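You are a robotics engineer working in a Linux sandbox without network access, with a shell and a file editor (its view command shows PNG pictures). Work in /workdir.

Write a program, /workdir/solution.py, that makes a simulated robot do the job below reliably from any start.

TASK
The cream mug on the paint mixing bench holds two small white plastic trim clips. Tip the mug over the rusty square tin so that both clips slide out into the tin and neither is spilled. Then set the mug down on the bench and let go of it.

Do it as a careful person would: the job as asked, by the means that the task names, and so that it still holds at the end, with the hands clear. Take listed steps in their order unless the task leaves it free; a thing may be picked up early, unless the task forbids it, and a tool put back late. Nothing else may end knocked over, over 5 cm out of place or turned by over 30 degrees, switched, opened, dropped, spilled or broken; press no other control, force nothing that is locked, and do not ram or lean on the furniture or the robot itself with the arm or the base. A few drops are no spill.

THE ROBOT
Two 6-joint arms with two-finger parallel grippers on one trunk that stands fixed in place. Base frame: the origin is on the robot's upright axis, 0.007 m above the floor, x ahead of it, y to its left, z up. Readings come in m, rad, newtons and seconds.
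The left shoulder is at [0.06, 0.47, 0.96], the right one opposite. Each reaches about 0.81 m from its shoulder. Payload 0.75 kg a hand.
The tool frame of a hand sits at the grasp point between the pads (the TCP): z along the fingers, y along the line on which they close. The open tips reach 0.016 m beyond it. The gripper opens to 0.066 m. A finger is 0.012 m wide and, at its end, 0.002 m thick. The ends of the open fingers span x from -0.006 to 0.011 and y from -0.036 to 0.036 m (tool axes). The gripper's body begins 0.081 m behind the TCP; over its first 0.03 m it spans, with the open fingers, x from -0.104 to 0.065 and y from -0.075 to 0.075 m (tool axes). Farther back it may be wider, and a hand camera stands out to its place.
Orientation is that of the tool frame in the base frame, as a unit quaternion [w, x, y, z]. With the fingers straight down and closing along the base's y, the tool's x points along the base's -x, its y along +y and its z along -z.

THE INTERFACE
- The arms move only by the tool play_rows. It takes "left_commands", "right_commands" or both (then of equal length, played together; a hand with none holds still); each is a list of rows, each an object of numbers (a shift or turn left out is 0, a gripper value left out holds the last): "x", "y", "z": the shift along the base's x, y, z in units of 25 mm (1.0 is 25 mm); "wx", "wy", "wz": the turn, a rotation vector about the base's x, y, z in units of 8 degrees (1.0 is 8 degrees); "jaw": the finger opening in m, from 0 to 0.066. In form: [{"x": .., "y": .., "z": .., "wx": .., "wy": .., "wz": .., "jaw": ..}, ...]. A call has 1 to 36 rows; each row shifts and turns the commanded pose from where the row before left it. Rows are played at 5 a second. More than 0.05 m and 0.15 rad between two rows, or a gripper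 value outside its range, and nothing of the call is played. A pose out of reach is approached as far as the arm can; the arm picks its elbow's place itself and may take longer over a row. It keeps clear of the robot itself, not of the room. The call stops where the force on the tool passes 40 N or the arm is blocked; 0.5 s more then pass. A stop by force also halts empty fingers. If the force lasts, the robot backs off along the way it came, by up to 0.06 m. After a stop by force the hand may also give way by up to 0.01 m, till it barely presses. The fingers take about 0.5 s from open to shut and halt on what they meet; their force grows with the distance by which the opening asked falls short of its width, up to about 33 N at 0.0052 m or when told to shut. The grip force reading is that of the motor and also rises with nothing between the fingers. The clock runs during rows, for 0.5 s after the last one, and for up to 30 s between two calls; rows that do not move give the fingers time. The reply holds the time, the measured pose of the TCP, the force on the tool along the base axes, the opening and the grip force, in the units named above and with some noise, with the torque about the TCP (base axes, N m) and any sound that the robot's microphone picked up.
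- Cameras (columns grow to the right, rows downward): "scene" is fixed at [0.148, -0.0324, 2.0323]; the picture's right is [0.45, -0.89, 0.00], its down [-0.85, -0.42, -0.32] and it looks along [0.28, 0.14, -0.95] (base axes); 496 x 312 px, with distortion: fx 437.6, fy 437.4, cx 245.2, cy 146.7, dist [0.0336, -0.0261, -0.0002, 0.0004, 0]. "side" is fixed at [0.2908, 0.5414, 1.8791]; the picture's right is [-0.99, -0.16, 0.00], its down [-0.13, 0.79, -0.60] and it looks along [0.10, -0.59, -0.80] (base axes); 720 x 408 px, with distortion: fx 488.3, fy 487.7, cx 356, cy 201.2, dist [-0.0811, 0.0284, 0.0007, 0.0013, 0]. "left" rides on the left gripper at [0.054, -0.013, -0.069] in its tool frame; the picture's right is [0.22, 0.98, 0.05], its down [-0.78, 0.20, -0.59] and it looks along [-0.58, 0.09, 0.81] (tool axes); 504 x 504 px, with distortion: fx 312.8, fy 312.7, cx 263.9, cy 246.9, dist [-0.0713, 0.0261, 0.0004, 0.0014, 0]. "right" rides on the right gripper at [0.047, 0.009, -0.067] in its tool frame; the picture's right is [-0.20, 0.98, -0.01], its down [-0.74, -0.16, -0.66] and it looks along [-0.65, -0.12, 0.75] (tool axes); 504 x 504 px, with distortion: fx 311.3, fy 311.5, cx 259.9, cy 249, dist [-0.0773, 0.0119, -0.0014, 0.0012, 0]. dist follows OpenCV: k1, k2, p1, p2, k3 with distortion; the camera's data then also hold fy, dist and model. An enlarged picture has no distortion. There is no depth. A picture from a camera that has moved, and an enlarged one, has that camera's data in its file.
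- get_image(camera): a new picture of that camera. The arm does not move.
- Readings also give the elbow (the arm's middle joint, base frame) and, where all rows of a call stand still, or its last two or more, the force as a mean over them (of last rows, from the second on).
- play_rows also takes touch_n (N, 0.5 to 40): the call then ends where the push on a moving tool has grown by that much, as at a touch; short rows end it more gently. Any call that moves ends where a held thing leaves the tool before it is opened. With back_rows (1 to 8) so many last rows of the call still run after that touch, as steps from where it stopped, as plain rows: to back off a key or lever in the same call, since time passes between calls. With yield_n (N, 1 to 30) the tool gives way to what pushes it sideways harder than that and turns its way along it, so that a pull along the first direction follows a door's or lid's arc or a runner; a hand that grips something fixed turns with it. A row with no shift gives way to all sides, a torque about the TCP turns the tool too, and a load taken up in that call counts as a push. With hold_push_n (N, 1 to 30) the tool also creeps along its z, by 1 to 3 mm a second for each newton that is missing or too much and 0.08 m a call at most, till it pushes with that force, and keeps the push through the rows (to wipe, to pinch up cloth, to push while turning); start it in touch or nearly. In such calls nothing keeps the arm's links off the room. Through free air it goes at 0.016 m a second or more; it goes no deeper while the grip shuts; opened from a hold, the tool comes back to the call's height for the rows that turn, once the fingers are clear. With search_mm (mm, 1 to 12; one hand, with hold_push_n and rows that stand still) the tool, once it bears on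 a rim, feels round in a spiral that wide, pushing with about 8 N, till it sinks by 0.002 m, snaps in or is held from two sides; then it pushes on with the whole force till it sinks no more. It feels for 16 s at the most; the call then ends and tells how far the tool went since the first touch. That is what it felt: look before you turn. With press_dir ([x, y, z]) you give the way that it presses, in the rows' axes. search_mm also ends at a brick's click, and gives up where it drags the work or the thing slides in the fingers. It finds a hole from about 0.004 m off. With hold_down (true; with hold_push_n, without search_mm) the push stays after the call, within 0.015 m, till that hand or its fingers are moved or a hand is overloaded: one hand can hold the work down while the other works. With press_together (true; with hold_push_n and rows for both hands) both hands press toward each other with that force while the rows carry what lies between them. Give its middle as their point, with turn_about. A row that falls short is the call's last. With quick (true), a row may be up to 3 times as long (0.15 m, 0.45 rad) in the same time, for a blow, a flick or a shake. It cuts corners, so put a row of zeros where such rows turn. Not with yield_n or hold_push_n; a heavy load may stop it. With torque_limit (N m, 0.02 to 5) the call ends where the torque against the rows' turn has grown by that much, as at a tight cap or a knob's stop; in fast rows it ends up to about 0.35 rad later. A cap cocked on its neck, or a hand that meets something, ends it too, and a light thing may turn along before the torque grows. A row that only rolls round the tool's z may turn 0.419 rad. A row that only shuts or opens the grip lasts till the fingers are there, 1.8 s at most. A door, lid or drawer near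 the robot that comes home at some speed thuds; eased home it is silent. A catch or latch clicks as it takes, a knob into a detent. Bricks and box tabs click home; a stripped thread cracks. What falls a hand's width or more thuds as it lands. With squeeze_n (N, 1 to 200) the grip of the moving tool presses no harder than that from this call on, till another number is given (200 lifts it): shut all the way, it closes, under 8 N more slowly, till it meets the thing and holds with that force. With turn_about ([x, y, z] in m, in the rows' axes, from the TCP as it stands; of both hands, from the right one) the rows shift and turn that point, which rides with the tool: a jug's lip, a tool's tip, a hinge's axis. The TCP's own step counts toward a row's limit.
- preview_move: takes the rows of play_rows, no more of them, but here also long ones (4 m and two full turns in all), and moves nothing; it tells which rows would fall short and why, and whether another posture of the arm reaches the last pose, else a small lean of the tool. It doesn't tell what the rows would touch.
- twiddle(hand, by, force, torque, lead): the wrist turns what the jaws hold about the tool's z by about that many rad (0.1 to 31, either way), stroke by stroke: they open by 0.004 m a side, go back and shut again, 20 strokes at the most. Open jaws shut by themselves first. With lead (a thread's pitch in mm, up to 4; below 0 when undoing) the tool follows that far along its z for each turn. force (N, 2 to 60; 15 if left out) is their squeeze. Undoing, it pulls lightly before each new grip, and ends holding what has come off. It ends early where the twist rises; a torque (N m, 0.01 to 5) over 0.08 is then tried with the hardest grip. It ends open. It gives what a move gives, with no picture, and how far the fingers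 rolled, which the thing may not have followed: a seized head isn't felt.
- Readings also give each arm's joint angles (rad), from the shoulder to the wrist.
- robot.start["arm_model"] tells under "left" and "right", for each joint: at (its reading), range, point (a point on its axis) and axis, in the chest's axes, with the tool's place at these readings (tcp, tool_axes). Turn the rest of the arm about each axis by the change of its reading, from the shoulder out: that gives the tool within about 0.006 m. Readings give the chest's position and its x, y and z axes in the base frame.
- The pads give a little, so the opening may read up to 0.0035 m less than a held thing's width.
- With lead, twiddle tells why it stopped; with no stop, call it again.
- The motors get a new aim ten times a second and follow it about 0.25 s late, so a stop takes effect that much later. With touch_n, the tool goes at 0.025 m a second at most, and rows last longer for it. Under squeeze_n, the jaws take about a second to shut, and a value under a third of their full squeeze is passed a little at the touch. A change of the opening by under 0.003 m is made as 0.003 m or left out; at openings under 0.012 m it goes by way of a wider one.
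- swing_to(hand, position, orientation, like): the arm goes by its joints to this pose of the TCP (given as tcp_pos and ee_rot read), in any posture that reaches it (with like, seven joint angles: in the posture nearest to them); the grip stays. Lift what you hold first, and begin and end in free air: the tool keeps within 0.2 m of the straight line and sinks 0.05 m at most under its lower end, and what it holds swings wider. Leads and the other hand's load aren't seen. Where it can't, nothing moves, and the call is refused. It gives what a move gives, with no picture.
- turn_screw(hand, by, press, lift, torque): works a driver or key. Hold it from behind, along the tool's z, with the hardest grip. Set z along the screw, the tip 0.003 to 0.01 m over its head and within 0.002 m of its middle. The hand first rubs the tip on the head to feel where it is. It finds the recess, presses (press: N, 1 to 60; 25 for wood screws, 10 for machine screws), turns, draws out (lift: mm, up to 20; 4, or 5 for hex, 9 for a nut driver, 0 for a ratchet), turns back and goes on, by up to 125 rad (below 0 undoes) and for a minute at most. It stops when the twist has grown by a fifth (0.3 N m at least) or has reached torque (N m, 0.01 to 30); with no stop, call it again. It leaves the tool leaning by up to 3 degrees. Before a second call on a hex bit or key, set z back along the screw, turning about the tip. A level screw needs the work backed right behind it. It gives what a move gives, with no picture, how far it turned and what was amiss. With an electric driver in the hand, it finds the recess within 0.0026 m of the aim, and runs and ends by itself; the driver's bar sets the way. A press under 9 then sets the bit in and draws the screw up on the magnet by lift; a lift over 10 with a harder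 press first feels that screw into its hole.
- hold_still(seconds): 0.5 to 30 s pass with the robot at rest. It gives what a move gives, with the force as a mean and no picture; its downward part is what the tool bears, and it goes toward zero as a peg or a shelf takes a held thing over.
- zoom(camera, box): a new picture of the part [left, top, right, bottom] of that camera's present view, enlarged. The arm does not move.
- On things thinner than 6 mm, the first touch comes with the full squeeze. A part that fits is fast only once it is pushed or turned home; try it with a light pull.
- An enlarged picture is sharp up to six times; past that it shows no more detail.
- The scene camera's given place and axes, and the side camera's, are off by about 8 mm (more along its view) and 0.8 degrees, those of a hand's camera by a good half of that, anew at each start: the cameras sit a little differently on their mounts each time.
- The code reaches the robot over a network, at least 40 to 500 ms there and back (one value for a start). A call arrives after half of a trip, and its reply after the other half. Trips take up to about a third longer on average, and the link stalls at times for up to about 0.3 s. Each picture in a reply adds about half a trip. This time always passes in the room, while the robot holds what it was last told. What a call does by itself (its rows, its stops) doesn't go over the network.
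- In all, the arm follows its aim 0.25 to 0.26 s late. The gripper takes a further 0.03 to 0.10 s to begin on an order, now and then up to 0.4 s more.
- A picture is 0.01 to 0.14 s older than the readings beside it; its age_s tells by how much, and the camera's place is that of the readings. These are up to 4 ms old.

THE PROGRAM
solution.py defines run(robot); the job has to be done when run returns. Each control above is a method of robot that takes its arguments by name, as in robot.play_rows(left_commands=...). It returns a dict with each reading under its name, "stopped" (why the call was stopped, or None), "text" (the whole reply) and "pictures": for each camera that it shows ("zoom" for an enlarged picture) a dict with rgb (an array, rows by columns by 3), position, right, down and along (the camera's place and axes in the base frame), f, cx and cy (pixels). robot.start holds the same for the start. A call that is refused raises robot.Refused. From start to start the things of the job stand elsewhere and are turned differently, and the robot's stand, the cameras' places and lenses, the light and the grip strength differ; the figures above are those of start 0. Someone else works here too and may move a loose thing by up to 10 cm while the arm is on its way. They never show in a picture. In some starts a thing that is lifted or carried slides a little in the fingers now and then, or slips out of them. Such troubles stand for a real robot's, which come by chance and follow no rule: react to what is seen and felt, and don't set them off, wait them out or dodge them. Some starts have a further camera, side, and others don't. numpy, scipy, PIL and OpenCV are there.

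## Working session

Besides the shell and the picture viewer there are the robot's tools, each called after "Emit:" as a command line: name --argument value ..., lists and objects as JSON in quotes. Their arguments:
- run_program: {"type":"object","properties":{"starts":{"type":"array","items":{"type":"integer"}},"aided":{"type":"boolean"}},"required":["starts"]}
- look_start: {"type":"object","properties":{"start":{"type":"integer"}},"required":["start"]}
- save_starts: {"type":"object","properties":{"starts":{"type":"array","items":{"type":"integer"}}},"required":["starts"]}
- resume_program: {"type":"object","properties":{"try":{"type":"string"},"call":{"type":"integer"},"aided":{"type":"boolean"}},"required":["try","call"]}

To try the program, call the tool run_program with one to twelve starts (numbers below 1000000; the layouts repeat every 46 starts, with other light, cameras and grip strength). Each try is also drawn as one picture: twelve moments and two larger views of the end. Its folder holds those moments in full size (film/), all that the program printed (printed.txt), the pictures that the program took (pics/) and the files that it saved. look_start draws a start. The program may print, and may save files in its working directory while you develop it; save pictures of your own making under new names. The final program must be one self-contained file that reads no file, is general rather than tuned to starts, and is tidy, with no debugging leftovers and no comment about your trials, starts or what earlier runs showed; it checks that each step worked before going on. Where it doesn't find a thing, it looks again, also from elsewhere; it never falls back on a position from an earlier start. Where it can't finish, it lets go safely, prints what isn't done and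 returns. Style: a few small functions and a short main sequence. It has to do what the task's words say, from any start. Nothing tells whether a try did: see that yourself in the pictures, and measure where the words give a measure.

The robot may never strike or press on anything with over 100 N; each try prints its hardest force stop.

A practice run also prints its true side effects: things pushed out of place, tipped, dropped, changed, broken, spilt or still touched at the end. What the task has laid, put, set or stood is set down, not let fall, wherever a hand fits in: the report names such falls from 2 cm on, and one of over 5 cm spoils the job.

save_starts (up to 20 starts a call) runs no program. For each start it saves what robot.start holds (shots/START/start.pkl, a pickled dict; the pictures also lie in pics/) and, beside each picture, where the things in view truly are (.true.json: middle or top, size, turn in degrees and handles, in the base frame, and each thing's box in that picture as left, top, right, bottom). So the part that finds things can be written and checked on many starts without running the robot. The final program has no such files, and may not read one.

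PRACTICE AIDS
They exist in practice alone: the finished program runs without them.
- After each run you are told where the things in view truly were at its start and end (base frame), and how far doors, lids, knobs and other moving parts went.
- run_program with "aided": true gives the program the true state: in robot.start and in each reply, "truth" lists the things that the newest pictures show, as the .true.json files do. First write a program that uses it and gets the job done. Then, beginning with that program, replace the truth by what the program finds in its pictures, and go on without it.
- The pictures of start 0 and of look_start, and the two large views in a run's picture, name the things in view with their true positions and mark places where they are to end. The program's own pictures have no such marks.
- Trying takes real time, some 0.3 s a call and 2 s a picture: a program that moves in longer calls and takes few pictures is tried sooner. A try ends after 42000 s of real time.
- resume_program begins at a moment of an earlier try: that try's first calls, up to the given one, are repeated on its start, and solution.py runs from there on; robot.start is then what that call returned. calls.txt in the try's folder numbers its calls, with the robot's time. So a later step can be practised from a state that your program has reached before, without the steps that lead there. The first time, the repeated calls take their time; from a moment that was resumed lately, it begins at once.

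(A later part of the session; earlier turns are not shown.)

```bash
cd /workdir && cat dev/main.py
```

```text
"""Tip the two trim clips out of the cream mug into the rusty tin, then set the mug down.

Poses are 4 x 4 matrices. The frame of the mug and that of the tin sit in the middle of the foot
with z up; the mug's handle is on its -x side. A hand's frame sits at the TCP with x along the
fingers, y along their closing line and the hand camera on its -z side.
"""
from collections import namedtuple
from itertools import product

import cv2
import numpy as np
from numpy.linalg import inv, norm
from scipy.interpolate import CubicSpline
from scipy.spatial.transform import Rotation

UP = np.array([0.0, 0.0, 1.0])
MUG_RADIUS, MUG_HEIGHT = 0.039, 0.095
TIN_HALF, TIN_HEIGHT = 0.062, 0.125
CUP_RADIUS = 0.045
SEARCH_LEVEL = 0.88     # level on which pictures are searched; the hand camera measures the bench
CARRY_HEIGHT = 0.255    # of the handle over the bench: the mug clears the tin however it hangs
GRIP_PITCH = 22         # dip of the fingers as they take the handle
CARRY_PITCH = -5        # and as they carry the mug, which then cannot slide off them
LANDING_PITCH = 18      # and as they set it down: the least that keeps the hand off the bench
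HOOK_SKEWS = (62, 69, 76, 83, 90)   # angles between fingers and handle: one finger through the loop
PINCH_SKEWS = (0, -12, 12)          # and one finger on each side of it
EASY_STRETCH = 0.88     # share of an arm's length up to which it moves well
SAG = 14                # angle by which the mug's weight turns it in the fingers
OPEN, AJAR = 0.066, 0.024
CLIPS = 2
ATTEMPTS = 9
BLURS = np.array([0.6, 1.5, 3, 6, 12])


class Trouble(Exception):
    """A step did not work."""


# ---------------------------------------------------------------- geometry

def frame(position=(0, 0, 0), yaw=0.0, pitch=0.0, roll=0.0):
    """A pose whose x axis has the heading yaw and dips by pitch (degrees)."""
    pose = np.eye(4)
    pose[:3, :3] = Rotation.from_euler("ZYX", [yaw, pitch, roll], degrees=True).as_matrix()
    pose[:3, 3] = position
    return pose


def place(poses, points):
    return points @ np.swapaxes(poses[..., :3, :3], -1, -2) + poses[..., None, :3, 3]


def unit(vectors):
    return vectors / (norm(vectors, axis=-1, keepdims=True) + 1e-12)


def heading(vector):
    return np.degrees(np.arctan2(vector[1], vector[0]))


def gap(start, goal):
    """Shift (m) and turn (rotation vector, degrees) that lead from one pose to another."""
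    turn = Rotation.from_matrix(goal[:3, :3] @ start[:3, :3].T).as_rotvec(degrees=True)
    return goal[:3, 3] - start[:3, 3], turn


def near(one, other, metres, degrees=360):
    shift, turn = gap(one, other)
    return norm(shift) < metres and norm(turn) < degrees


def raised(pose, height):
    return frame(height * UP) @ pose


def hinge(point, pitch):
    """A turn about the y axis through a point."""
    return frame(point, pitch=pitch) @ inv(frame(point))


def tilt(pose):
    return np.degrees(np.arccos(min(pose[2, 2], 1)))


def along(poses, count=7):
    """Poses on the straight ways from each given pose to the next."""
    shares = np.linspace(0, 1, count)[:, None]
    parts = np.repeat(np.array(poses[:-1])[:, None], count, 1)
    for part, goal in zip(parts, poses[1:]):
        shift, turn = gap(part[0], goal)
        part[:, :3, :3] = Rotation.from_rotvec(shares * turn, degrees=True).as_matrix() @ part[:, :3, :3]
        part[:, :3, 3] += shares * shift
    return parts.reshape(-1, 4, 4)


# ---------------------------------------------------------------- shapes

def arc(centre, radius, first, last, count):
    return centre + radius * np.exp(1j * np.radians(np.linspace(first, last, count)))


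def ring(radius, height, count=24):
    circle = arc(0, radius, 0, 360, count + 1)[1:]
    return np.c_[circle.real, circle.imag, np.full(count, height)]


def sweep(path, profile):
    """Grid of points and normals of a profile drawn along a level path (both complex)."""
    outward = -1j * np.gradient(path)
    flat = path[:, None] + (outward / abs(outward))[:, None] * profile.real
    points = np.dstack(np.broadcast_arrays(flat.real, flat.imag, profile.imag))
    return np.dstack([points, unit(np.cross(*np.gradient(points, axis=(0, 1))))])


def outline(surfaces, inside, eye):
    """Evenly spread points, with tangents, of the outline that surfaces show to an eye."""
    found = []
    for grid in surfaces:
        for rows in grid, grid.swapaxes(0, 1):
            facing = ((rows[..., :3] - eye) * rows[..., 3:]).sum(-1)
            i, j = np.nonzero(facing[:-1] * facing[1:] < 0)
            share = facing[i, j] / (facing[i, j] - facing[i + 1, j])
            found.append(rows[i, j] + share[:, None] * (rows[i + 1, j] - rows[i, j]))
    points, normals = np.hsplit(np.vstack(found), 2)
    rays = unit(eye - points)
    keep = np.unique(rays * norm(eye - 0.05 * UP) // 0.004, axis=0, return_index=True)[1]
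    keep = keep[~inside(points[keep] + np.arange(0, 0.12, 0.004)[:, None, None] * rays[keep]).any(0)]
    return points[keep], np.cross(normals, rays)[keep]


HANDLE = CubicSpline(range(9), [38.5 + 18j, 51 + 23j, 61 + 32j, 68.5 + 46j, 71.5 + 58.5j,
                                68.5 + 70j, 62 + 79j, 52 + 82j, 40 + 78j])(np.linspace(1, 7, 24)) / 1000
MUG_WALL = np.r_[arc(-3.3 + 5.2j, 2.2, -100, -10, 4), np.linspace(-1.1 + 12j, 90j, 20),
                 arc(-2.3 + 92.7j, 2.3, 0, 200, 6)] / 1000
HANDLE_SECTION = arc(0, 0.0054, 1, 361, 13) - arc(0, 0.0014, -1, -361, 13)
MUG_SURFACES = [sweep(arc(0, MUG_RADIUS, 0, 360, 49), MUG_WALL),
                sweep(HANDLE, HANDLE_SECTION)[..., [0, 2, 1, 3, 5, 4]] * [-1, 1, 1, -1, 1, 1]]
TIN_PLAN = np.outer([1, 1j, -1, -1j], np.r_[np.linspace(60 - 54j, 60 + 54j, 20), arc(57 + 57j, 3, 0, 90, 3)])
TIN_SURFACES = [sweep(TIN_PLAN.ravel() / 1000, profile / 1000) for profile in
                (np.r_[arc(-1 + 2j, 2, -100, 0, 4), np.linspace(5j, 118j, 16)], arc(123j, 2, -60, 240, 8))]
CUP_WALL = np.r_[arc(-12 + 2j, 2, -100, -10, 4), np.linspace(-9.5 + 8j, -1 + 104j, 20), arc(-1 + 109j, 1, -30, 200, 6)]
CUP_SURFACES = [sweep(arc(0, CUP_RADIUS, 0, 360, 49), CUP_WALL / 1000)]
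HANDLE_BAR, LOOP = (-0.0695, 0, 0.058), (-0.049, 0, 0.059)
MUG_HULL = np.r_[ring(MUG_RADIUS, MUG_HEIGHT), ring(MUG_RADIUS, 0), [HANDLE_BAR]]
HAND_HULL = np.array([(x, side * y, z) for side in (-1, 1) for x, y, z in (
    (0, 42, 0), (-40, 60, 0), (-81, 75, -20), (-81, 75, 20), (-125, 75, -20), (-81, 25, 104), (-70, 30, -65),
    (-180, 45, -30), (-240, 45, -30))]) / 1000


def in_mug(points):
    x, y, z = np.moveaxis(points, -1, 0)
    inside = (np.hypot(x, y) < MUG_RADIUS - 0.0025) & (abs(z - MUG_HEIGHT / 2) < MUG_HEIGHT / 2 - 0.004)
    near = (abs(y) < 0.004) & (x < -MUG_RADIUS)
    inside[near] = abs((1j * z - x)[near, None] - HANDLE).min(1) < 0.003
    return inside


def in_tin(points):
    return (abs(points - TIN_HEIGHT / 2 * UP) < TIN_HALF - 0.004).all(-1)


def in_cup(points):
    x, y, z = np.moveaxis(points, -1, 0)
    return (np.hypot(x, y) < 0.032 + 0.08 * z) & (abs(z - 0.055) < 0.051)


def finger_corners(opening):
    """Corners of both fingers' outlines as the hand camera sees them, in the hand's frame."""
    one = np.array([[-35, 5, 20.7], [16.7, 0, 2.3], [16.7, 0, -7.6], [16.7, 2.2, -7.6], [-15, 15.7, -14]]) / 1000
    one[:, 1] += opening / 2
    return one[::-1] * [1, -1, 1], one


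def finger_outline(opening):
    lines = [np.linspace(a, b, int(norm(b - a) / 0.0016))[1:-1] for corners in finger_corners(opening)
             for a, b in zip(corners, corners[1:]) if norm(b - a) > 0.008]
    return np.vstack(lines), unit(np.vstack([np.gradient(line, axis=0) for line in lines]))


# tone: a picture that is higher on the thing than round it; colour: one that is 1 on it and 0 elsewhere
Thing = namedtuple("Thing", "name radius height least_score outline tone colour")
MUG = Thing("mug", MUG_RADIUS, MUG_HEIGHT, 0.36, lambda eye: outline(MUG_SURFACES, in_mug, eye),
            lambda view: view.warm, lambda view: view.cream())
TIN = Thing("tin", TIN_HALF, TIN_HEIGHT, 0.25, lambda eye: outline(TIN_SURFACES, in_tin, eye),
            lambda view: -view.light / 3, lambda view: view.rust())


# ---------------------------------------------------------------- pictures

def sample(image, pixels):
    pixels = np.atleast_2d(pixels).astype(np.complex64)
    return cv2.remap(image, pixels.real.copy(), pixels.imag.copy(), cv2.INTER_LINEAR)


def slope(image):
    return (cv2.Scharr(image, -1, 1, 0) + 1j * cv2.Scharr(image, -1, 0, 1)) / 32


def level_grid(near, far, right, left, step):
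    return np.mgrid[near:far:step, right:left:step, 0:1].reshape(3, -1).T + SEARCH_LEVEL * UP


class View:
    """One picture with its camera. Places in it are complex: column + i row."""

    def __init__(self, picture):
        self.picture = picture
        self.pose = np.eye(4)
        self.pose[:3] = np.column_stack([picture[key] for key in ("right", "down", "along", "position")])
        rgb = np.asarray(picture["rgb"], np.float32)
        red, green, blue = np.moveaxis(np.log(cv2.GaussianBlur(rgb, (0, 0), 1.1) + 12), 2, 0)
        self.warm, self.red = red - blue, red - green
        self.light = np.log(cv2.GaussianBlur(rgb.mean(2), (0, 0), 0.8) + 25)
        self.free = np.ones_like(self.light)

    def pixels(self, points):
        lens = self.picture
        k1, k2, p1, p2, k3 = lens.get("dist", np.zeros(5))
        local = (points - self.pose[:3, 3]) @ self.pose[:3, :3]
        flat = (local[..., 0] + 1j * local[..., 1]) / np.maximum(local[..., 2], 0.005)
        r2 = np.minimum(abs(flat) ** 2, 2)
        flat = flat * (1 + r2 * (k1 + r2 * (k2 + r2 * k3)) + 2 * (p2 * flat.real + p1 * flat.imag))
        flat = flat + r2 * complex(p2, p1)
        return lens["cx"] + lens["f"] * flat.real + 1j * (lens["cy"] + lens.get("fy", lens["f"]) * flat.imag)

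    def region(self, corners):
        """Mask of the convex body that has these corners."""
        pixels = self.pixels(corners)
        polygon = cv2.convexHull(np.c_[pixels.real, pixels.imag].astype(np.int32))
        return cv2.fillPoly(np.zeros_like(self.light), [polygon], 1)

    def hide(self, corners):
        self.free *= 1 - cv2.dilate(self.region(corners), np.ones((9, 9)))

    def hide_fingers(self, hand, opening):
        for corners in finger_corners(opening):
            corners[[0, -1]] += 0.5 * (corners[[0, -1]] - corners[[1, -2]])
            self.hide(place(hand, corners))

    def eye_in(self, pose):
        return (inv(pose) @ self.pose)[:3, 3]

    def scale(self, point):
        """Pixels to the metre at a point."""
        return self.picture["f"] / norm(point - self.pose[:3, 3])

    def against_bench(self):
        """Warmth, redness and lightness, each less that of the bench's grey."""
        grey = self.free * (abs(self.warm) < 0.4)
        bench = self.pixels(level_grid(0.35, 0.75, -0.35, 0.35, 0.02))
        values = sample(np.dstack([self.warm, self.red, self.light, grey]), bench)[0]
        values = values[values[:, 3] >= values[:, 3].max() - 0.01]
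        warm, red, light, _ = np.median(values[values[:, 2] >= np.percentile(values[:, 2], 30)], 0)
        return self.warm - warm, self.red - red, self.light - light

    def cream(self):
        warm, red, _ = self.against_bench()
        return np.clip(warm / 0.06 - 0.3, 0, 1) * (warm < 0.35) * (red < np.minimum(0.02 + warm / 2, 0.13))

    def rust(self):
        warm, red, light = self.against_bench()
        brown = np.clip(warm / 0.2, 0, 1) * (red > 0.35 * warm) * (red < 0.1 + 0.7 * warm) * (light < 0)
        return 0.7 * brown + 0.3 * np.clip(-light / 0.4, 0, 1)

    def bare(self):
        """Mask of what looks like the bench's top or a red stain on it."""
        warm, red, light = self.against_bench()
        return np.float32(((abs(warm) < 0.15) | (red > 0.8 * abs(warm))) & (light > -0.9))

    def edges(self, tone):
        """Ever more blurred maps of the edges' directions and of the way in which the tone rises."""
        def crest(field, floor):
            return self.free * field / (cv2.dilate(abs(field), np.ones((3, 3))) + floor ** 2)

        rise = slope(tone)
        lines = crest(slope(self.light) ** 2 + slope(2.5 * self.warm) ** 2, 0.02)
        steps = crest(rise * abs(rise), 0.012)
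        maps = np.dstack([0.65 * lines.real, 0.65 * lines.imag, 0.35 * steps.real, 0.35 * steps.imag])
        return [cv2.GaussianBlur(maps, (0, 0), blur) * np.float32(np.hypot(1, blur)) for blur in BLURS]

    def agreement(self, edges, poses, points, tangents):
        """For each pose, how well each point of an outline lies on an edge."""
        pixels = self.pixels(place(poses, points))
        inward = 1j * (self.pixels(place(poses, points + 1e-4 * tangents)) - pixels)
        inward /= abs(inward) + 1e-12
        wanted = np.stack([(inward ** 2).real, (inward ** 2).imag, inward.real, inward.imag], -1)
        return (sample(edges, pixels) * wanted).sum(-1)


def search(view, edges, shape, guess, spread, pivot, seed, rounds):
    """One narrowing random search for the pose at which an outline follows the edges: (score, pose)."""
    def posed(steps):
        change = np.tile(np.eye(4), (len(steps), 1, 1))
        change[:, :3, :3] = Rotation.from_rotvec(steps[:, 3:] * spread[3:], degrees=True).as_matrix()
        change[:, :3, 3] = steps[:, :3] * spread[:3] / 1000 @ guess[:3, :3] + pivot - change[:, :3, :3] @ pivot
        return guess @ change

    random = np.random.default_rng(seed)
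    mean, scatter = np.zeros(6), np.eye(6)
    for count in [600] * 2 + [200] * rounds:
        steps = np.vstack([mean, random.multivariate_normal(mean, scatter, count)])
        poses = posed(steps)
        points, tangents = shape(view.eye_in(poses[0]))
        if len(points) < 10:
            return 0.0, guess
        stray = np.median(view.pixels(place(poses[:30], points)).std(0))
        scores = view.agreement(edges[abs(BLURS - stray / 4).argmin()], poses, points, tangents).mean(1)
        best = steps[np.argsort(0.003 * (steps ** 2).sum(1) - scores)[:20]]
        scatter = 0.35 * scatter + 0.65 * (best - mean).T @ (best - mean) / len(best)
        mean = best.mean(0)
    pose = posed(mean[None])[0]
    in_sight = max(sample(view.free, view.pixels(place(pose, points))).sum(), len(points) / 3)
    return view.agreement(edges[0], pose, points, tangents).sum() / in_sight, pose


def fit(view, thing, guesses, spread, pivot=(0, 0, 0.06), rounds=18):
    """Best (score, pose) of a thing near the guesses. spread: mm along the base's axes, degrees about its own."""
    edges = view.edges(thing.tone(view))
    return max((search(view, edges, thing.outline, guess, np.array(spread), pivot, seed, rounds)
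                for seed, guess in enumerate(guesses)), key=lambda found: found[0])


def turn_to_handle(view, mug):
    """Turn the mug about its axis till the handle follows edges that the body leaves over: (score, pose)."""
    body = view.pixels(place(mug, outline(MUG_SURFACES[:1], in_mug, view.eye_in(mug))[0]))
    edges = view.edges(MUG.tone(view))[1]
< truncated lines 328-563 >
...old is None else old for old, new in zip(known, seen)]
        for thing, pose in zip(things, known):
            if pose is None:
                raise Trouble(f"no camera shows the {thing.name} standing on the bench")
        return known

    def cups(self, mug):
        """The places of see-through mixing cups beside the mug."""
        spots = place(mug, np.mgrid[-0.15:0.05:0.003, -0.26:-0.085:0.003, 0:1].reshape(3, -1).T)
        poses = np.array([frame(spot) for spot in spots])
        cups = []
        for view in map(self.view, self.fixed):
            view.hide(place(mug, MUG_HULL * 1.2))
            shape = outline(CUP_SURFACES, in_cup, view.eye_in(poses.mean(0)))
            scores = view.agreement(view.edges(0 * view.light)[0], poses, *shape).mean(1)
            if scores.max() > 0.24:
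                cups.append(spots[scores.argmax()])
        return cups

    def litter(self, mug, spots):
        """For each spot, the share of the mug's way there that no fixed camera shows to be bare."""
        ways = np.linspace(mug[:3, 3], spots, 6, axis=1)[:, :, None] + ring(MUG_RADIUS + 0.015, 0)
        shares = []
        for view in map(self.view, self.fixed):
            view.hide(place(mug, MUG_HULL * 1.2))
            bare = np.maximum(view.bare(), 1 - view.free)
            shares.append(sample(bare, view.pixels(ways.reshape(len(spots), -1, 3))))
        return 1 - np.max(shares, 0).mean(1)

    def sightings(self, arm):
        """Views of the hooked mug, each with the mug's pose in it. They tell the arm how far the mug has slid."""
        for camera in self.cameras(arm.pose[:3, 3], arm):
            view = self.close_up(camera, arm.pose[:3, 3] - 0.06 * UP, 0.19)
            if view:
                slides = [arm.slide] * 2 + list(range(-60, 61, 20))
                guesses = [arm.pose @ inv(arm.seat(slide)) for slide in slides]
                score, seen = fit(view, MUG, guesses, (14, 14, 3, 4, 7, 6), LOOP)
                if score > 0.3:
                    _, across, up = arm.pose[:3, :3].T @ seen[:3, 2]
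                    arm.slide = heading((up, -across * arm.sense))
                    yield view, seen

    def see_grip(self, arm):
        """Find out how the hooked mug hangs; tell whether a camera showed it."""
        return any(self.sightings(arm))

    def tin_under_mug(self, arm, tin):
        """The tin's pose as the arm reckons it, from a picture of both the tin and the hooked mug, or None."""
        for view, seen in self.sightings(arm):
            view.hide(place(seen, MUG_HULL))
            view.hide(place(seen @ arm.seat(arm.slide), HAND_HULL))
            under = locate(view, TIN, tin, (20, 20, 3, 0, 0, 10))
            if under is not None:
                under[:3, 3] += (place(arm.mug, MUG_HULL) - place(seen, MUG_HULL)).mean(0)
                return raised(under, tin[2, 3] - under[2, 3])
        return None


# ---------------------------------------------------------------- planning

def approach(arm, mug, skew):
    """Hand poses that lead from over the mug down to the grip on its handle."""
    bar = mug @ frame(HANDLE_BAR, skew)
    high = [bar @ frame((-0.1, 0, 0.2), pitch=CARRY_PITCH), bar @ frame((-0.1, 0, 0.1), pitch=GRIP_PITCH + 20)]
    low = [bar @ frame(pitch=GRIP_PITCH) @ frame((depth, 0, 0)) for depth in (-0.08, -0.04, -0.022, 0.012)]
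    return [arm.drawn_in(pose) for pose in high] + low


def lifting(arm, mug, skew):
    """Hand poses that raise the mug to its carrying height, while it settles square to the fingers."""
    bar, yaw = place(mug, np.array(HANDLE_BAR) * [1, 1, 0])[0], heading(mug[:3, 0]) + (skew + 90 * arm.sense) / 2
    return [frame(bar + 0.13 * UP, yaw, CARRY_PITCH), arm.drawn_in(frame(bar + CARRY_HEIGHT * UP, yaw, CARRY_PITCH))]


def tipping(arm, tin, yaw, angle, slide=SAG):
    """The hand's pose when the mug hangs over the tin, tipped away from its handle by this angle at least."""
    loop = frame(tin[:3, 3] + CARRY_HEIGHT * UP, yaw, CARRY_PITCH) @ frame((0, 0.01 * arm.sense, 0), -90 * arm.sense)
    return loop @ frame(pitch=max(angle, slide)) @ inv(frame(LOOP)) @ arm.seat(slide)


def landing(arm, spot, slide=SAG):
    """The hand's pose when the hooked mug, leaning with the fingers, touches down on a spot."""
    mug = spot @ frame(roll=-arm.sense * LANDING_PITCH)
    return raised(mug, spot[2, 3] - place(mug, MUG_HULL)[:, 2].min()) @ arm.seat(slide)


class Planner:
    """Chooses arms and ways that keep within reach and clear of the tin and the mixing cups."""

    def __init__(self, arms, tin, cups):
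        self.arms, self.tin, self.cups = arms, tin, cups

    def room(self, points):
        """The least distance of points from the tin and the cups."""
        local = place(inv(self.tin), points)
        beside = abs(local[..., :2]).max(-1) - TIN_HALF
        for cup in self.cups:
            beside = np.minimum(beside, norm((points - cup)[..., :2], axis=-1) - CUP_RADIUS)
        return np.maximum(beside, local[..., 2] - TIN_HEIGHT).min()

    def strain(self, arm, poses):
        """How near an arm gets to its limits and to other things on a way down to the mug."""
        return arm.effort(poses, 18) + 200 * max(0.03 - self.room(place(along(poses), HAND_HULL)), 0) ** 2

    def pouring(self, arm, start):
        """The best heading of the fingers over the tin, coming from a pose: (effort, yaw)."""
        yaws = heading(self.tin[:3, 3] - arm.shoulder) - arm.sense * np.array([-8, 0, 8, 16, 24, 32])
        return min((arm.effort([start] + [tipping(arm, self.tin, yaw, angle) for angle in (0, 80, 160)]), yaw)
                   for yaw in yaws)

    def hooking(self, arm, mug, skew):
        """The strain of hooking the mug and pouring."""
        poses = approach(arm, mug, skew) + lifting(arm, mug, skew)
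        strain = self.strain(arm, poses) + abs(abs(skew) - 69) / 2000
        return strain if strain > 1 else strain + self.pouring(arm, poses[-1])[0]

    def shifting(self, arm, mug, skew, spot):
        """The strain of pinching the handle and shifting the mug to a spot."""
        squeeze = max(0.025 - self.room(place(along([mug, spot])[3:], MUG_HULL)), 0)
        poses = approach(arm, mug, skew) + approach(arm, spot, skew)[::-1]
        return self.strain(arm, poses) + abs(skew) / 2000 + 200 * squeeze ** 2

    def best(self, rating, mug, skews, *more):
        """The arm and skew with the least strain: (strain, arm, skew)."""
        grips = [(arm, arm.sense * skew) for arm in self.arms.values() for skew in skews]
        return min(((rating(arm, mug, skew, *more), arm, skew) for arm, skew in grips), key=lambda way: way[0])

    def plan(self, mug, litter):
        """(arm, skew, spot). Where no arm gets at both things well, the mug is first shifted to a better spot."""
        best = (*self.best(self.hooking, mug, HOOK_SKEWS), None)
        if best[0] > 0.07:
            points = place(mug, np.mgrid[-0.09:0.01:0.03, -0.15:0.22:0.03, 0:1].reshape(3, -1).T)
            tolls = 0.03 + 0.1 * norm(points - mug[:3, 3], axis=1) + litter(mug, points)
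            for index, turn in product(np.argsort(tolls), (0, -15, 15, -30, 30, 45)):
                if tolls[index] + 0.03 < best[0]:
                    spot = frame(points[index], heading(mug[:3, 0]) + turn)
                    shifting, arm, skew = self.best(self.shifting, mug, PINCH_SKEWS, spot)
                    total = tolls[index] + shifting + self.best(self.hooking, spot, HOOK_SKEWS)[0]
                    if total < best[0]:
                        best = total, arm, skew, spot
        if best[0] > 0.3:
            raise Trouble("the mug or the tin is out of reach")
        return best[1:]

    def landing_spot(self, arm, mug):
        """Where and how turned the arm can best stand the mug: where it stood, unless the tin has come too close."""
        def rating(spot):
            skew = 90 * arm.sense
            down = lifting(arm, spot, skew)[::-1] + [landing(arm, spot), approach(arm, spot, skew)[2]]
            return min(self.strain(arm, down), 9) + min(arm.effort([arm.pose, down[0]], 0), 9)

        away = gap(self.tin, mug)[0] * [1, 1, 0]
        point = mug[:3, 3] + unit(away) * max(0.145 - norm(away), 0)
        return min((frame(point, arm.sense * yaw) for yaw in range(-70, 30, 5)), key=rating)


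# ---------------------------------------------------------------- the job

class Job:
    """The steps of the job, with what is known of the things so far."""

    def __init__(self, robot):
        self.arms = {side: Arm(robot, side) for side in ("right", "left")}
        self.eyes = Eyes(robot, self.arms)
        self.mug = self.tin = self.cups = self.arm = self.skew = None
        self.emptied = False

    @property
    def planner(self):
        return Planner(self.arms, self.tin, self.cups)

    def look(self):
        self.mug, self.tin = self.eyes.find([MUG, TIN])
        self.cups = self.eyes.cups(self.mug)

    def look_at_tin(self):
        seen, = self.eyes.find([TIN], self.arm)
        self.tin = raised(seen, self.tin[2, 3] - seen[2, 3])

    def close_in(self):
        """Bring the fingertips before the handle, looking again after each step. Returns the mug's pose."""
        arm, mug = self.arm, self.mug
        for step, within, slack in (1, 0.01, 20), (2, 0.005, 14):
            for _ in range(2):
                arm.move(approach(arm, mug, self.skew)[step], within, 0.7)
                arm.find_own_fingers()
                before, mug = mug, locate(arm.view(), MUG, mug, (slack, slack, 0.7 * slack, 2.5, 2.5, 5))
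                if mug is None or not near(before, mug, 0.06, 25):
                    raise Trouble("the mug is not where it was")
                if near(before, mug, 0.015, 8):
                    break
        arm.jaw(AJAR)
        arm.move(approach(arm, mug, self.skew)[3], 0.003, 0.5)
        score, mug = fit(arm.view(), MUG, [mug] * 3, (4, 4, 4, 0, 0, 0))
        if score < MUG.least_score:
            raise Trouble("the handle is not before the fingers")
        return mug

    def take(self):
        """Go down to the handle, unless the tin has been put in the way, and grip it."""
        arm, way = self.arm, approach(self.arm, self.mug, self.skew)
        arm.swing(way[0], -1)
        arm.move(way[1])
        strain = self.planner.strain(arm, way)
        self.look_at_tin()
        if self.planner.strain(arm, way) > strain + 0.15:
            raise Trouble("the tin is in the way")
        mug = self.close_in()
        for pose in approach(arm, mug, self.skew)[4:]:
            arm.move(pose, 0.002, 0.3)
        self.tin = frame(gap(self.mug, mug)[0]) @ self.tin
        self.mug = frame((mug @ frame(HANDLE_BAR))[:3, 3], heading(mug[:3, 0])) @ inv(frame(HANDLE_BAR))
        arm.jaw(0)
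        if not 0.004 < arm.opening < 0.015:
            raise Trouble("the fingers have missed the handle")

    def shift_mug(self, way):
        """Guide the pinched mug along, just clear of the bench. way: its goal in its own frame."""
        start = self.arm.pose
        goal = self.mug @ way @ inv(self.mug) @ start
        for pose in along([start, goal], 2 + int(norm(gap(start, goal)[0]) / 0.025)):
            self.arm.move(raised(pose, 0.012), 0.004, 0.4)
        self.arm.move(raised(goal, 0.002), 0.004, 0.4)

    def aim(self):
        """Bring the mug over the tin, still short of spilling. Returns the heading of the fingers."""
        arm, start = self.arm, lifting(self.arm, self.mug, self.skew)[-1]
        for _ in range(3):
            effort, yaw = self.planner.pouring(arm, start)
            if effort > 0.1:
                raise Trouble("the tin is out of this arm's reach")
            for _ in range(3):
                arm.move(tipping(arm, self.tin, yaw, 0, arm.slide))
                expected, seen = self.tin, self.eyes.tin_under_mug(arm, self.tin)
                if seen is None or not near(expected, seen, 0.05):
                    break
                self.tin = seen
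                if near(expected, seen, 0.02):
                    return yaw
            arm.move(start)
            self.look_at_tin()
        raise Trouble("no camera shows the tin under the mug")

    def pour(self):
        """Lift the mug and tip it slowly over the tin, again and farther if need be, till both clips have landed."""
        arm = self.arm
        arm.slide, arm.thuds = SAG, 0
        for pose in lifting(arm, self.mug, self.skew):
            arm.move(pose, pace=0.6)
        for steepest in 140, 155, 165, 165:
            yaw = self.aim()
            for angle in 85, 110, 125, steepest:
                arm.move(tipping(arm, self.tin, yaw, angle, arm.slide), 0.008, 0.7)
            arm.play([{}] * 6)
            self.eyes.see_grip(arm)
            self.emptied = tilt(arm.mug) > (125 if arm.thuds >= CLIPS else 155)
            for angle in 70, 0:
                arm.move(tipping(arm, self.tin, yaw, angle, arm.slide), 0.015)
            if self.emptied:
                return
        raise Trouble("a clip stays in the mug")

    def land(self):
        """Lower the mug onto the bench; tell whether it is seen to rest there nearly upright."""
        arm = self.arm
        spot = self.planner.landing_spot(arm, self.mug)
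        low, high = lifting(arm, spot, 90 * arm.sense)
        arm.move(raised(arm.pose, high[2, 3] - arm.pose[2, 3]), 0.02)
        arm.move(high, 0.015)
        arm.move(low, pace=0.6)
        self.eyes.see_grip(arm)
        landed = arm.sink(landing(arm, spot, arm.slide))
        self.eyes.see_grip(arm)
        return landed and tilt(arm.mug) < 32

    def set_down(self):
        for _ in range(4):
            try:
                if self.arm.slide is None or self.land():
                    return
            except Trouble as trouble:
                print("Trouble:", trouble)
        self.arm.sink(raised(self.arm.pose, self.mug[2, 3] + LOOP[2] - self.arm.pose[2, 3]))

    def handle_mug(self):
        """Take the mug, pour or only shift it, and whatever happens set it down and let go."""
        self.arm, self.skew, spot = self.planner.plan(self.mug, self.eyes.litter)
        way = None if spot is None else inv(self.mug) @ spot
        try:
            self.take()
            if way is None:
                self.pour()
            else:
                self.shift_mug(way)
        finally:
            self.set_down()
            self.arm.retire()


def run(robot):
    job = Job(robot)
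    for _ in range(ATTEMPTS):
        try:
            job.look()
            if job.emptied:
                print("The mug has been emptied over the tin and stands on the bench.")
                return
            job.handle_mug()
        except (Trouble, robot.Refused) as trouble:
            print("Trouble:", trouble)
            if "no camera shows the mug" in str(trouble):
                break
    print("Not done:", "the mug is not seen standing on the bench." if job.emptied else "the clips are not in the tin.")
```

```bash
cd /workdir && cat dev/dbg.py && cat dev/g.py && ls dev runs | head -150
```

```text
# ---- practice logging
import pickle as _pk, time as _time, traceback as _tb
np.set_printoptions(precision=1, suppress=True, linewidth=250)
_LOG = open('log.txt', 'w'); _DATA = []; _HELD = []; _LAST = {}
def _say(*a): print(*a, file=_LOG, flush=True)
def _six(T): return ' '.join('%.1f' % v for v in np.r_[T[:3, 3] * 1000, Rotation.from_matrix(T[:3, :3]).as_euler('ZYX', degrees=True)])
def _thing(r, n): return next((t for t in r.get('truth', []) if t['name'] == n), None)
def _enc(p): p = dict(p); p['rgb'] = cv2.imencode('.png', np.asarray(p['rgb']))[1]; return p
_fit = fit
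def fit(view, thing, guesses, spread, *a, **k):
    s, p = _fit(view, thing, guesses, spread, *a, **k)
    who = _tb.extract_stack()[-2].name
    _say('  fit', len(_DATA), who, thing.name, '%.2f' % s, _six(p), '| off', _six(inv(guesses[0]) @ p))
    if who == 'sightings': _say('  SEEN %.2f T%.0f hand %s' % (s, tilt(p), _six(inv(p) @ _LAST['arm'].pose)))
    _DATA.append(dict(who=who, thing=thing.name, pic=_enc(view.picture), pose=view.pose, free=np.packbits(view.free > 0), guesses=guesses, spread=spread, k=k, score=s, found=p))
    return s, p
_play = Arm.play
def _played(self, rows):
    try: return _play(self, rows)
    finally:
        r = self.reply; m = _thing(r, 'mug')
        who = [f.name for f in _tb.extract_stack() if f.name not in ('_played', 'shift', 'move', '_moved')][-1]
        _say(r['time'], self.side[0], who, len(rows), _six(self.pose), 'w %.1f/%.0f F %.0f e%.3f j%s' % (self.opening * 1000, r[self.side + '_gripper_force'], norm(r[self.side + '_contact_force']), self.effort([self.pose]*2), ','.join('%.0f' % v for v in np.degrees(r[self.side + '_joint angles'][-3:]))),
             (m['centre'], m['yaw'], m['tilt']) if m else '', 'STOP ' + r['stopped'][:70] if r['stopped'] else '', *[l for l in r['text'].split('\n') if 'sound' in l or 'heard' in l])
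Arm.play = _played
_move = Arm.move
def _moved(self, *a, **k):
    _move(self, *a, **k)
    m, t = _thing(self.reply, 'mug'), _thing(self.reply, 'rusty brush tin') or _LAST.get('tin')
    _LAST['tin'] = t
    if self.slide is not None and m and t and m['tilt'] > 95:
        mug = self.mug; rim = place(mug, ring(MUG_RADIUS, MUG_HEIGHT))
        lip = rim[rim[:, 2].argmin()] + m['centre'] - place(mug, np.array([-0.019, 0, 0.0475]))[0] - t['centre'] - 0.0625 * UP
        u = unit(mug[:3, 2] * [1, 1, 0]); _say('  LIP T%d %.0f,%.0f,%.0f' % (m['tilt'], lip @ u * 1000, lip @ np.cross(UP, u) * 1000, lip[2] * 1000))
Arm.move = _moved
_sightings = Eyes.sightings
def _sighted(self, arm):
    _LAST['arm'] = arm
    if _EXTRA:
        views = {c: self.close_up(c, arm.pose[:3, 3] - 0.06 * UP, 0.19) for c in self.fixed}; views['hand'] = arm.view()
        _HELD.append(dict(views={c: (_enc(v.picture), v.pose) for c, v in views.items() if v}, hand=arm.pose, side=arm.side, opening=arm.opening, truth=_thing(arm.reply, 'mug'), slide=arm.slide))
    return _sightings(self, arm)
Eyes.sightings = _sighted; _EXTRA = True
_run = run
def run(robot):
    try: _run(robot)
    finally: _pk.dump(_DATA, open('data.pkl', 'wb')); _pk.dump(_HELD, open('held.pkl', 'wb'))
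"""grip history and aim of runs"""
import sys,glob,re
for r in sorted(sum([glob.glob('runs/'+a+('' if 'start' in a else '*')) for a in sys.argv[1:]],[])):
    L=open(r+'/log.txt').read().split('\n'); o=''; w=''; T='?'; last=''
    for l in L:
        p=l.split()
        if not p: continue
        if p[0]=='LIP': o+=' {%s %s}'%(p[1],p[2]); continue
        if p[0]=='SEEN': o+=' %s[%s %s/%s ypr %.0f,%.0f,%.0f w%s]'%(who[:3],p[1][1:],p[2],T,*map(float,p[7:10]),w); continue
        if p[0]=='fit':
            if p[2]=='locate' and p[3]=='tin' and last: o+=' <%s>'%p[4][1:]
            continue
        try: w=p[11]; who=p[2]
        except Exception: continue
        m=re.search(r', (\d+)\)',l); T=m.group(1) if m else '?'
        if who=='jaw' and float(w.split('/')[1])>5: o+=' %sGRIP%s'%(p[1],w)
        if who!=last and who in('shift_mug','cameras'): o+=' '+who
        last=who
        if 'STOP' in l: o+=' STOP(%s:%s)'%(who,'left' if 'left the' in l else 'force' if 'force' in l else 'blocked')
        if 'heard' in l: o+=' %s'%('!'*l.count('thud'))
    print(r[5:],o,'\n    ',open(r+'/printed.txt').read().replace('\n',' / ').replace('The mug has been emptied over the tin and stands on the bench.','OK')[:400])
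dev:
c1.py
cam.py
dbg.py
exp1.py
exp2.py
exp3.py
exp4.py
exp5.py
exp6.py
f1.py
f2.py
fits.pkl
g.py
lib0.py
main.py
main_v1.py
main_v2.py
main_v3.py
main_v4_pinch.py
main_v5.py
mont.py
ov.py
rect.py
show.py
summ.py
t1.py
t10.py
t11.py
t12.py
t13.py
t14.py
t2.py
t3.py
t4.py
t5.py
t6.py
t7.py
t8.py
t9.py
tile.py
v1.py
vis.py

runs:
002_start13
003_start13
004_start1
004_start18
006_start0
006_start2
006_start3
006_start5
006_start6
006_start7
006_start8
006_start9
007_start1
007_start18
008_start0
009_start14
009_start17
009_start18
009_start58
009_start6
010_start14
010_start17
010_start18
010_start6
011_start14
011_start17
012_start14
012_start17
012_start18
013_start0
013_start1
013_start13
013_start14
013_start17
013_start6
014_start14
014_start17
014_start18
015_start10
015_start11
015_start15
015_start16
015_start19
015_start2
015_start3
015_start4
015_start5
015_start7
015_start8
015_start9
016_start0
016_start12
016_start14
016_start15
016_start16
016_start17
016_start4
016_start9
```

```bash
cd /workdir && sed -n 322,570p dev/main.py
```

```text
def turn_to_handle(view, mug):
    """Turn the mug about its axis till the handle follows edges that the body leaves over: (score, pose)."""
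    body = view.pixels(place(mug, outline(MUG_SURFACES[:1], in_mug, view.eye_in(mug))[0]))
    edges = view.edges(MUG.tone(view))[1]

    def score(pose):
        points, tangents = outline(MUG_SURFACES[1:], in_mug, view.eye_in(pose))
        if len(points) == 0:
            return 0.0
        apart = abs(view.pixels(place(pose, points))[:, None] - body).min(1) > 0.003 * view.scale(mug[:3, 3])
        return np.where(apart, view.agreement(edges, pose, points, tangents), 0.15).sum() / max(len(points), 25)

    best = max((mug @ frame(yaw=yaw) for yaw in range(360)), key=score)
    return score(best), best


def locate(view, thing, guess, spread):
    """The pose of a standing thing near a guess, however it is turned, or None if it is not there."""
    score, pose = fit(view, thing, [guess @ frame(yaw=yaw) for yaw in (0, 0, -30, 30)], spread)
    if thing is MUG:
        score, pose = turn_to_handle(view, pose)
        if score > 0.22:
            score, pose = fit(view, thing, [pose], np.minimum(spread, 2))
    return pose if score > thing.least_score else None


def likely_places(view, thing):
    """Places on the bench at which a picture shows a patch of the thing's colour and size."""
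    spots, colour = level_grid(0.2, 0.86, -0.5, 0.6, 0.01), np.float32(thing.colour(view) * view.free)

    def share(width, height):
        around = ring(width * thing.radius, height * thing.height, 12)
        return sample(colour, view.pixels(spots[:, None] + around)).mean(1)

    merit = (share(0.8, 1) + share(0.4, 0.7) + share(0.8, 0.3)) / 3 - 0.7 * share(2, 0.5)
    for _ in range(2):
        best = merit.argmax()
        if merit[best] > 0.3:
            yield spots[best]
        merit[norm(spots - spots[best], axis=1) < 2 * thing.radius] = 0


# ---------------------------------------------------------------- the robot

class Arm:
    """One arm with its gripper and hand camera."""

    def __init__(self, robot, side):
        self.robot, self.side, self.reply = robot, side, robot.start
        self.sense = 1 if side == "right" else -1
        self.home = self.pose
        self.mount = inv(self.pose) @ View(robot.start["pictures"][side]).pose
        self.slide = None       # degrees by which a hooked mug has slid round in the fingers
        self.thuds = 0
        model = robot.start["arm_model"][side]
        joints = np.array([model["point"][1], model["point"][3], model["point"][5], model["tcp"]])
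        self.shoulder = joints[0] + robot.start["chest position"]
        self.lengths = norm(np.diff(joints, axis=0), axis=1)

    @property
    def pose(self):
        tool = frame(self.reply[self.side + "_tcp_pos"])
        tool[:3, :3] = Rotation.from_quat(np.roll(self.reply[self.side + "_ee_rot"], -1)).as_matrix()
        return tool @ frame(pitch=-90)

    @property
    def opening(self):
        return self.reply[self.side + "_gripper_width"]

    @property
    def mug(self):
        return self.pose @ inv(self.seat(self.slide))

    def seat(self, slide):
        """The hand's pose in the frame of a mug that it has hooked: the pads lie flat on the handle."""
        bar = np.interp(slide, np.angle(np.gradient(HANDLE) / 1j, deg=True), HANDLE)
        return frame((-bar.real, 0.014 * self.sense, bar.imag), 92 * self.sense, roll=-slide * self.sense)

    def wrist(self, poses):
        """The way from the shoulder to the wrist."""
        return poses[..., :3, 3] - self.lengths[2] * poses[..., :3, 0] - self.shoulder

    def drawn_in(self, pose):
        """The pose, shifted level toward the shoulder as far as it takes to reach it with ease."""
        x, y, z = self.wrist(pose)
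        easy = np.sqrt((EASY_STRETCH * self.lengths[:2].sum()) ** 2 - z ** 2)
        return frame(np.array([x, y, 0]) * min(easy / np.hypot(x, y) - 1, 0)) @ pose

    def effort(self, poses, least_nod=12):
        """How far beyond an easy stretch a way through these poses takes the arm; infinite if it cannot follow.

        The wrist is bent upward. It must neither wind up nor come near straight, where its joints would spin.
        """
        upper, fore, _ = self.lengths
        poses = along(poses)
        x, y, z = self.wrist(poses).T
        span = norm([x, y, z], axis=0)
        bend = np.arccos(np.clip((span ** 2 + fore ** 2 - upper ** 2) / (2 * span * fore), -1, 1))
        forearm = Rotation.from_euler("ZY", np.c_[np.arctan2(y, x), bend - np.arcsin(z / span)])
        twist, nod, roll = (forearm.inv() * Rotation.from_matrix(poses[:, :3, :3])).as_euler("XYX", True).T
        winding = abs(np.unwrap(np.mod([twist, roll], 360) - 180, period=360)).max()
        if winding > 160 or nod.min() < least_nod or nod.max() > 98 or span.min() < 0.18:
            return np.inf
        return max(span.max() / (upper + fore) - EASY_STRETCH, 0) + 0.2 / nod.min()

    def swing(self, goal, nod):
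        """Go through free air to a pose, with the wrist bent up (nod -1) or down (1)."""
        tool = Rotation.from_matrix((goal @ frame(pitch=90))[:3, :3])
        like = np.array(self.robot.start[self.side + "_joint angles"]) * [1, 1, 1, 1, 0, nod, 0]
        self.reply = self.robot.swing_to(hand=self.side, position=goal[:3, 3].tolist(),
                                         orientation=np.roll(tool.as_quat(), 1).tolist(), like=like.tolist())

    def play(self, rows):
        """Play rows and tell whether they ran to their end."""
        for first in range(0, len(rows), 36):
            self.reply = self.robot.play_rows(**{self.side + "_commands": rows[first:first + 36]})
            self.thuds += self.reply["text"].count("thud")
            if self.slide is not None and self.opening < 0.003:
                self.slide = None
                raise Trouble("the mug is not in the fingers")
            if self.reply["stopped"]:
                return False
        return True

    def shift(self, shift, turn=np.zeros(3), pace=1.0):
        count = int(max(norm(shift) / 0.025, norm(turn) / 7) / pace) + 1
        values = np.r_[shift / 0.025, turn / 8] / count
        return self.play([dict(zip(("x", "y", "z", "wx", "wy", "wz"), values.tolist()))] * count)

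    def move(self, goal, within=0.01, pace=1.0):
        """Go to a pose, making up for what the soft joints fall short."""
        stops, extra = int(not self.shift(*gap(self.pose, goal), pace)), np.zeros(3)
        for _ in range(10):
            shift, turn = gap(self.pose, goal)
            turn *= norm(turn) > 4
            if norm(shift) < within and not turn.any() or stops > 3 or norm(extra) > 0.06:
                break
            if self.shift(shift, turn, pace / 2):
                extra += shift * (norm(shift) < 0.06)
            else:
                stops, extra = stops + 1, np.zeros(3)
        if not near(self.pose, goal, 2 * within + 0.004, 10):
            raise Trouble(f"the {self.side} hand did not get to its goal")

    def jaw(self, opening):
        steps = np.linspace(self.opening, opening, 6)[1:].clip(0, OPEN)
        self.play([{"jaw": step} for step in steps.tolist()] + [{}] * 3)

    def view(self, picture=None):
        """A picture of the hand camera, new unless given, with the fingers masked."""
        view = View(picture or self.robot.get_image(camera=self.side)["pictures"][self.side])
        view.pose = self.pose @ self.mount
        view.hide_fingers(self.pose, self.opening)
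        return view

    def find_own_fingers(self):
        """Correct the camera's place on the hand by where it sees the open fingers."""
        view, lines = self.view(), finger_outline(self.opening)
        view.free[:] = 1
        fingers = TIN._replace(name="fingers", outline=lambda eye: lines)
        score, hand = fit(view, fingers, [self.pose] * 3, (5, 5, 5, 0, 0, 0))
        if score > 0.45:
            self.mount = inv(hand) @ view.pose

    def sink(self, goal):
        """Go down toward a pose till the bench takes the load; tell whether it did so near that pose."""
        stalls, rest = 0, self.pose[2, 3] - goal[2, 3]
        while stalls < (2 if rest < 0.012 else 4) and rest > -0.018:
            shift, turn = gap(self.pose, goal)
            self.shift(np.r_[shift[:2] / 2, -np.clip(rest / 2, 0.004, 0.012)], turn / 2 * (rest > 0.015), 0.5)
            before, rest = rest, self.pose[2, 3] - goal[2, 3]
            stalls = stalls + 1 if before - rest < 0.0015 else 0
        return rest < 0.016

    def retire(self):
        """Let go, draw the fingers back and go home over the top of everything."""
        self.slide = None
        self.jaw(max(self.opening, AJAR))
        if self.pose[2, 3] < SEARCH_LEVEL + CARRY_HEIGHT - 0.03:
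            self.shift(-0.07 * self.pose[:3, 0], pace=0.4)
            x, y, _ = self.pose[:3, 3]
            over = frame((x, y, SEARCH_LEVEL + CARRY_HEIGHT), heading(self.pose[:3, 0]), CARRY_PITCH)
            self.move(self.drawn_in(over), 0.02)
        self.swing(self.home, 1)
        self.jaw(OPEN)


class Eyes:
    """Finds things with the fixed cameras and, where they fail, with the camera of an idle hand."""

    def __init__(self, robot, arms):
        self.robot, self.arms = robot, arms
        self.fixed = [name for name in ("scene", "side") if name in robot.start["pictures"]]

    def cameras(self, spot, busy=None):
        """The cameras that may show a spot; an idle hand turns toward it when its turn comes."""
        yield from self.fixed
        for side, arm in self.arms.items():
            if arm is not busy:
                way = spot - arm.home[:3, 3]
                dip = np.degrees(np.arcsin(-unit(way)[2]))
                arm.move(frame(arm.home[:3, 3], heading(way), np.clip(dip + 20, 35, 90)), 0.03)
                yield side

    def view(self, camera, picture=None):
        """A picture of a camera, new unless given."""
        if camera in self.arms:
            return self.arms[camera].view(picture)
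        return View(picture or self.robot.get_image(camera=camera)["pictures"][camera])

    def close_up(self, camera, centre, radius):
        """An enlarged view of a ball round centre, or None if that is out of the picture."""
        whole = self.view(camera, self.robot.start["pictures"][camera])
        middle, (rows, columns) = whole.pixels(centre), whole.light.shape
        if not (0 < middle.real < columns and 0 < middle.imag < rows):
            return None
        half = max(whole.scale(centre) * radius, rows / 12)
        box = np.clip(np.tile([middle.real, middle.imag], 2) + half * np.array([-1, -1, 1, 1]), 0, [columns, rows] * 2)
        return self.view(camera, self.robot.zoom(camera=camera, box=box.astype(int).tolist())["pictures"]["zoom"])

    def recognise(self, camera, whole, thing):
        """The pose of a thing standing on the bench as one camera sees it, or None."""
        slack = (10, 3, 3) if camera in self.arms else (4, 0, 0)
        for spot in likely_places(whole, thing):
            _, rough = fit(whole, thing, [frame(spot, yaw) for yaw in (0, 120, 240)], (18, 18, *slack, 20), rounds=8)
            view = self.close_up(camera, rough[:3, 3] + thing.height / 2 * UP, thing.radius + 0.08)
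            pose = view and locate(view, thing, rough, (5, 5, *slack, 10))
            if pose is not None:
                return pose
        return None

    def find(self, things, busy=None):
        """Poses of things on the bench, all from the same camera if one shows them all."""
        known = [None] * len(things)
        for camera in self.cameras(np.array([0.5, 0, SEARCH_LEVEL]), busy):
            whole = self.view(camera)
            seen = [self.recognise(camera, whole, thing) for thing in things]
            if all(pose is not None for pose in seen):
                return seen
            known = [new if old is None else old for old, new in zip(known, seen)]
        for thing, pose in zip(things, known):
            if pose is None:
                raise Trouble(f"no camera shows the {thing.name} standing on the bench")
        return known

    def cups(self, mug):
        """The places of see-through mixing cups beside the mug."""
        spots = place(mug, np.mgrid[-0.15:0.05:0.003, -0.26:-0.085:0.003, 0:1].reshape(3, -1).T)
```

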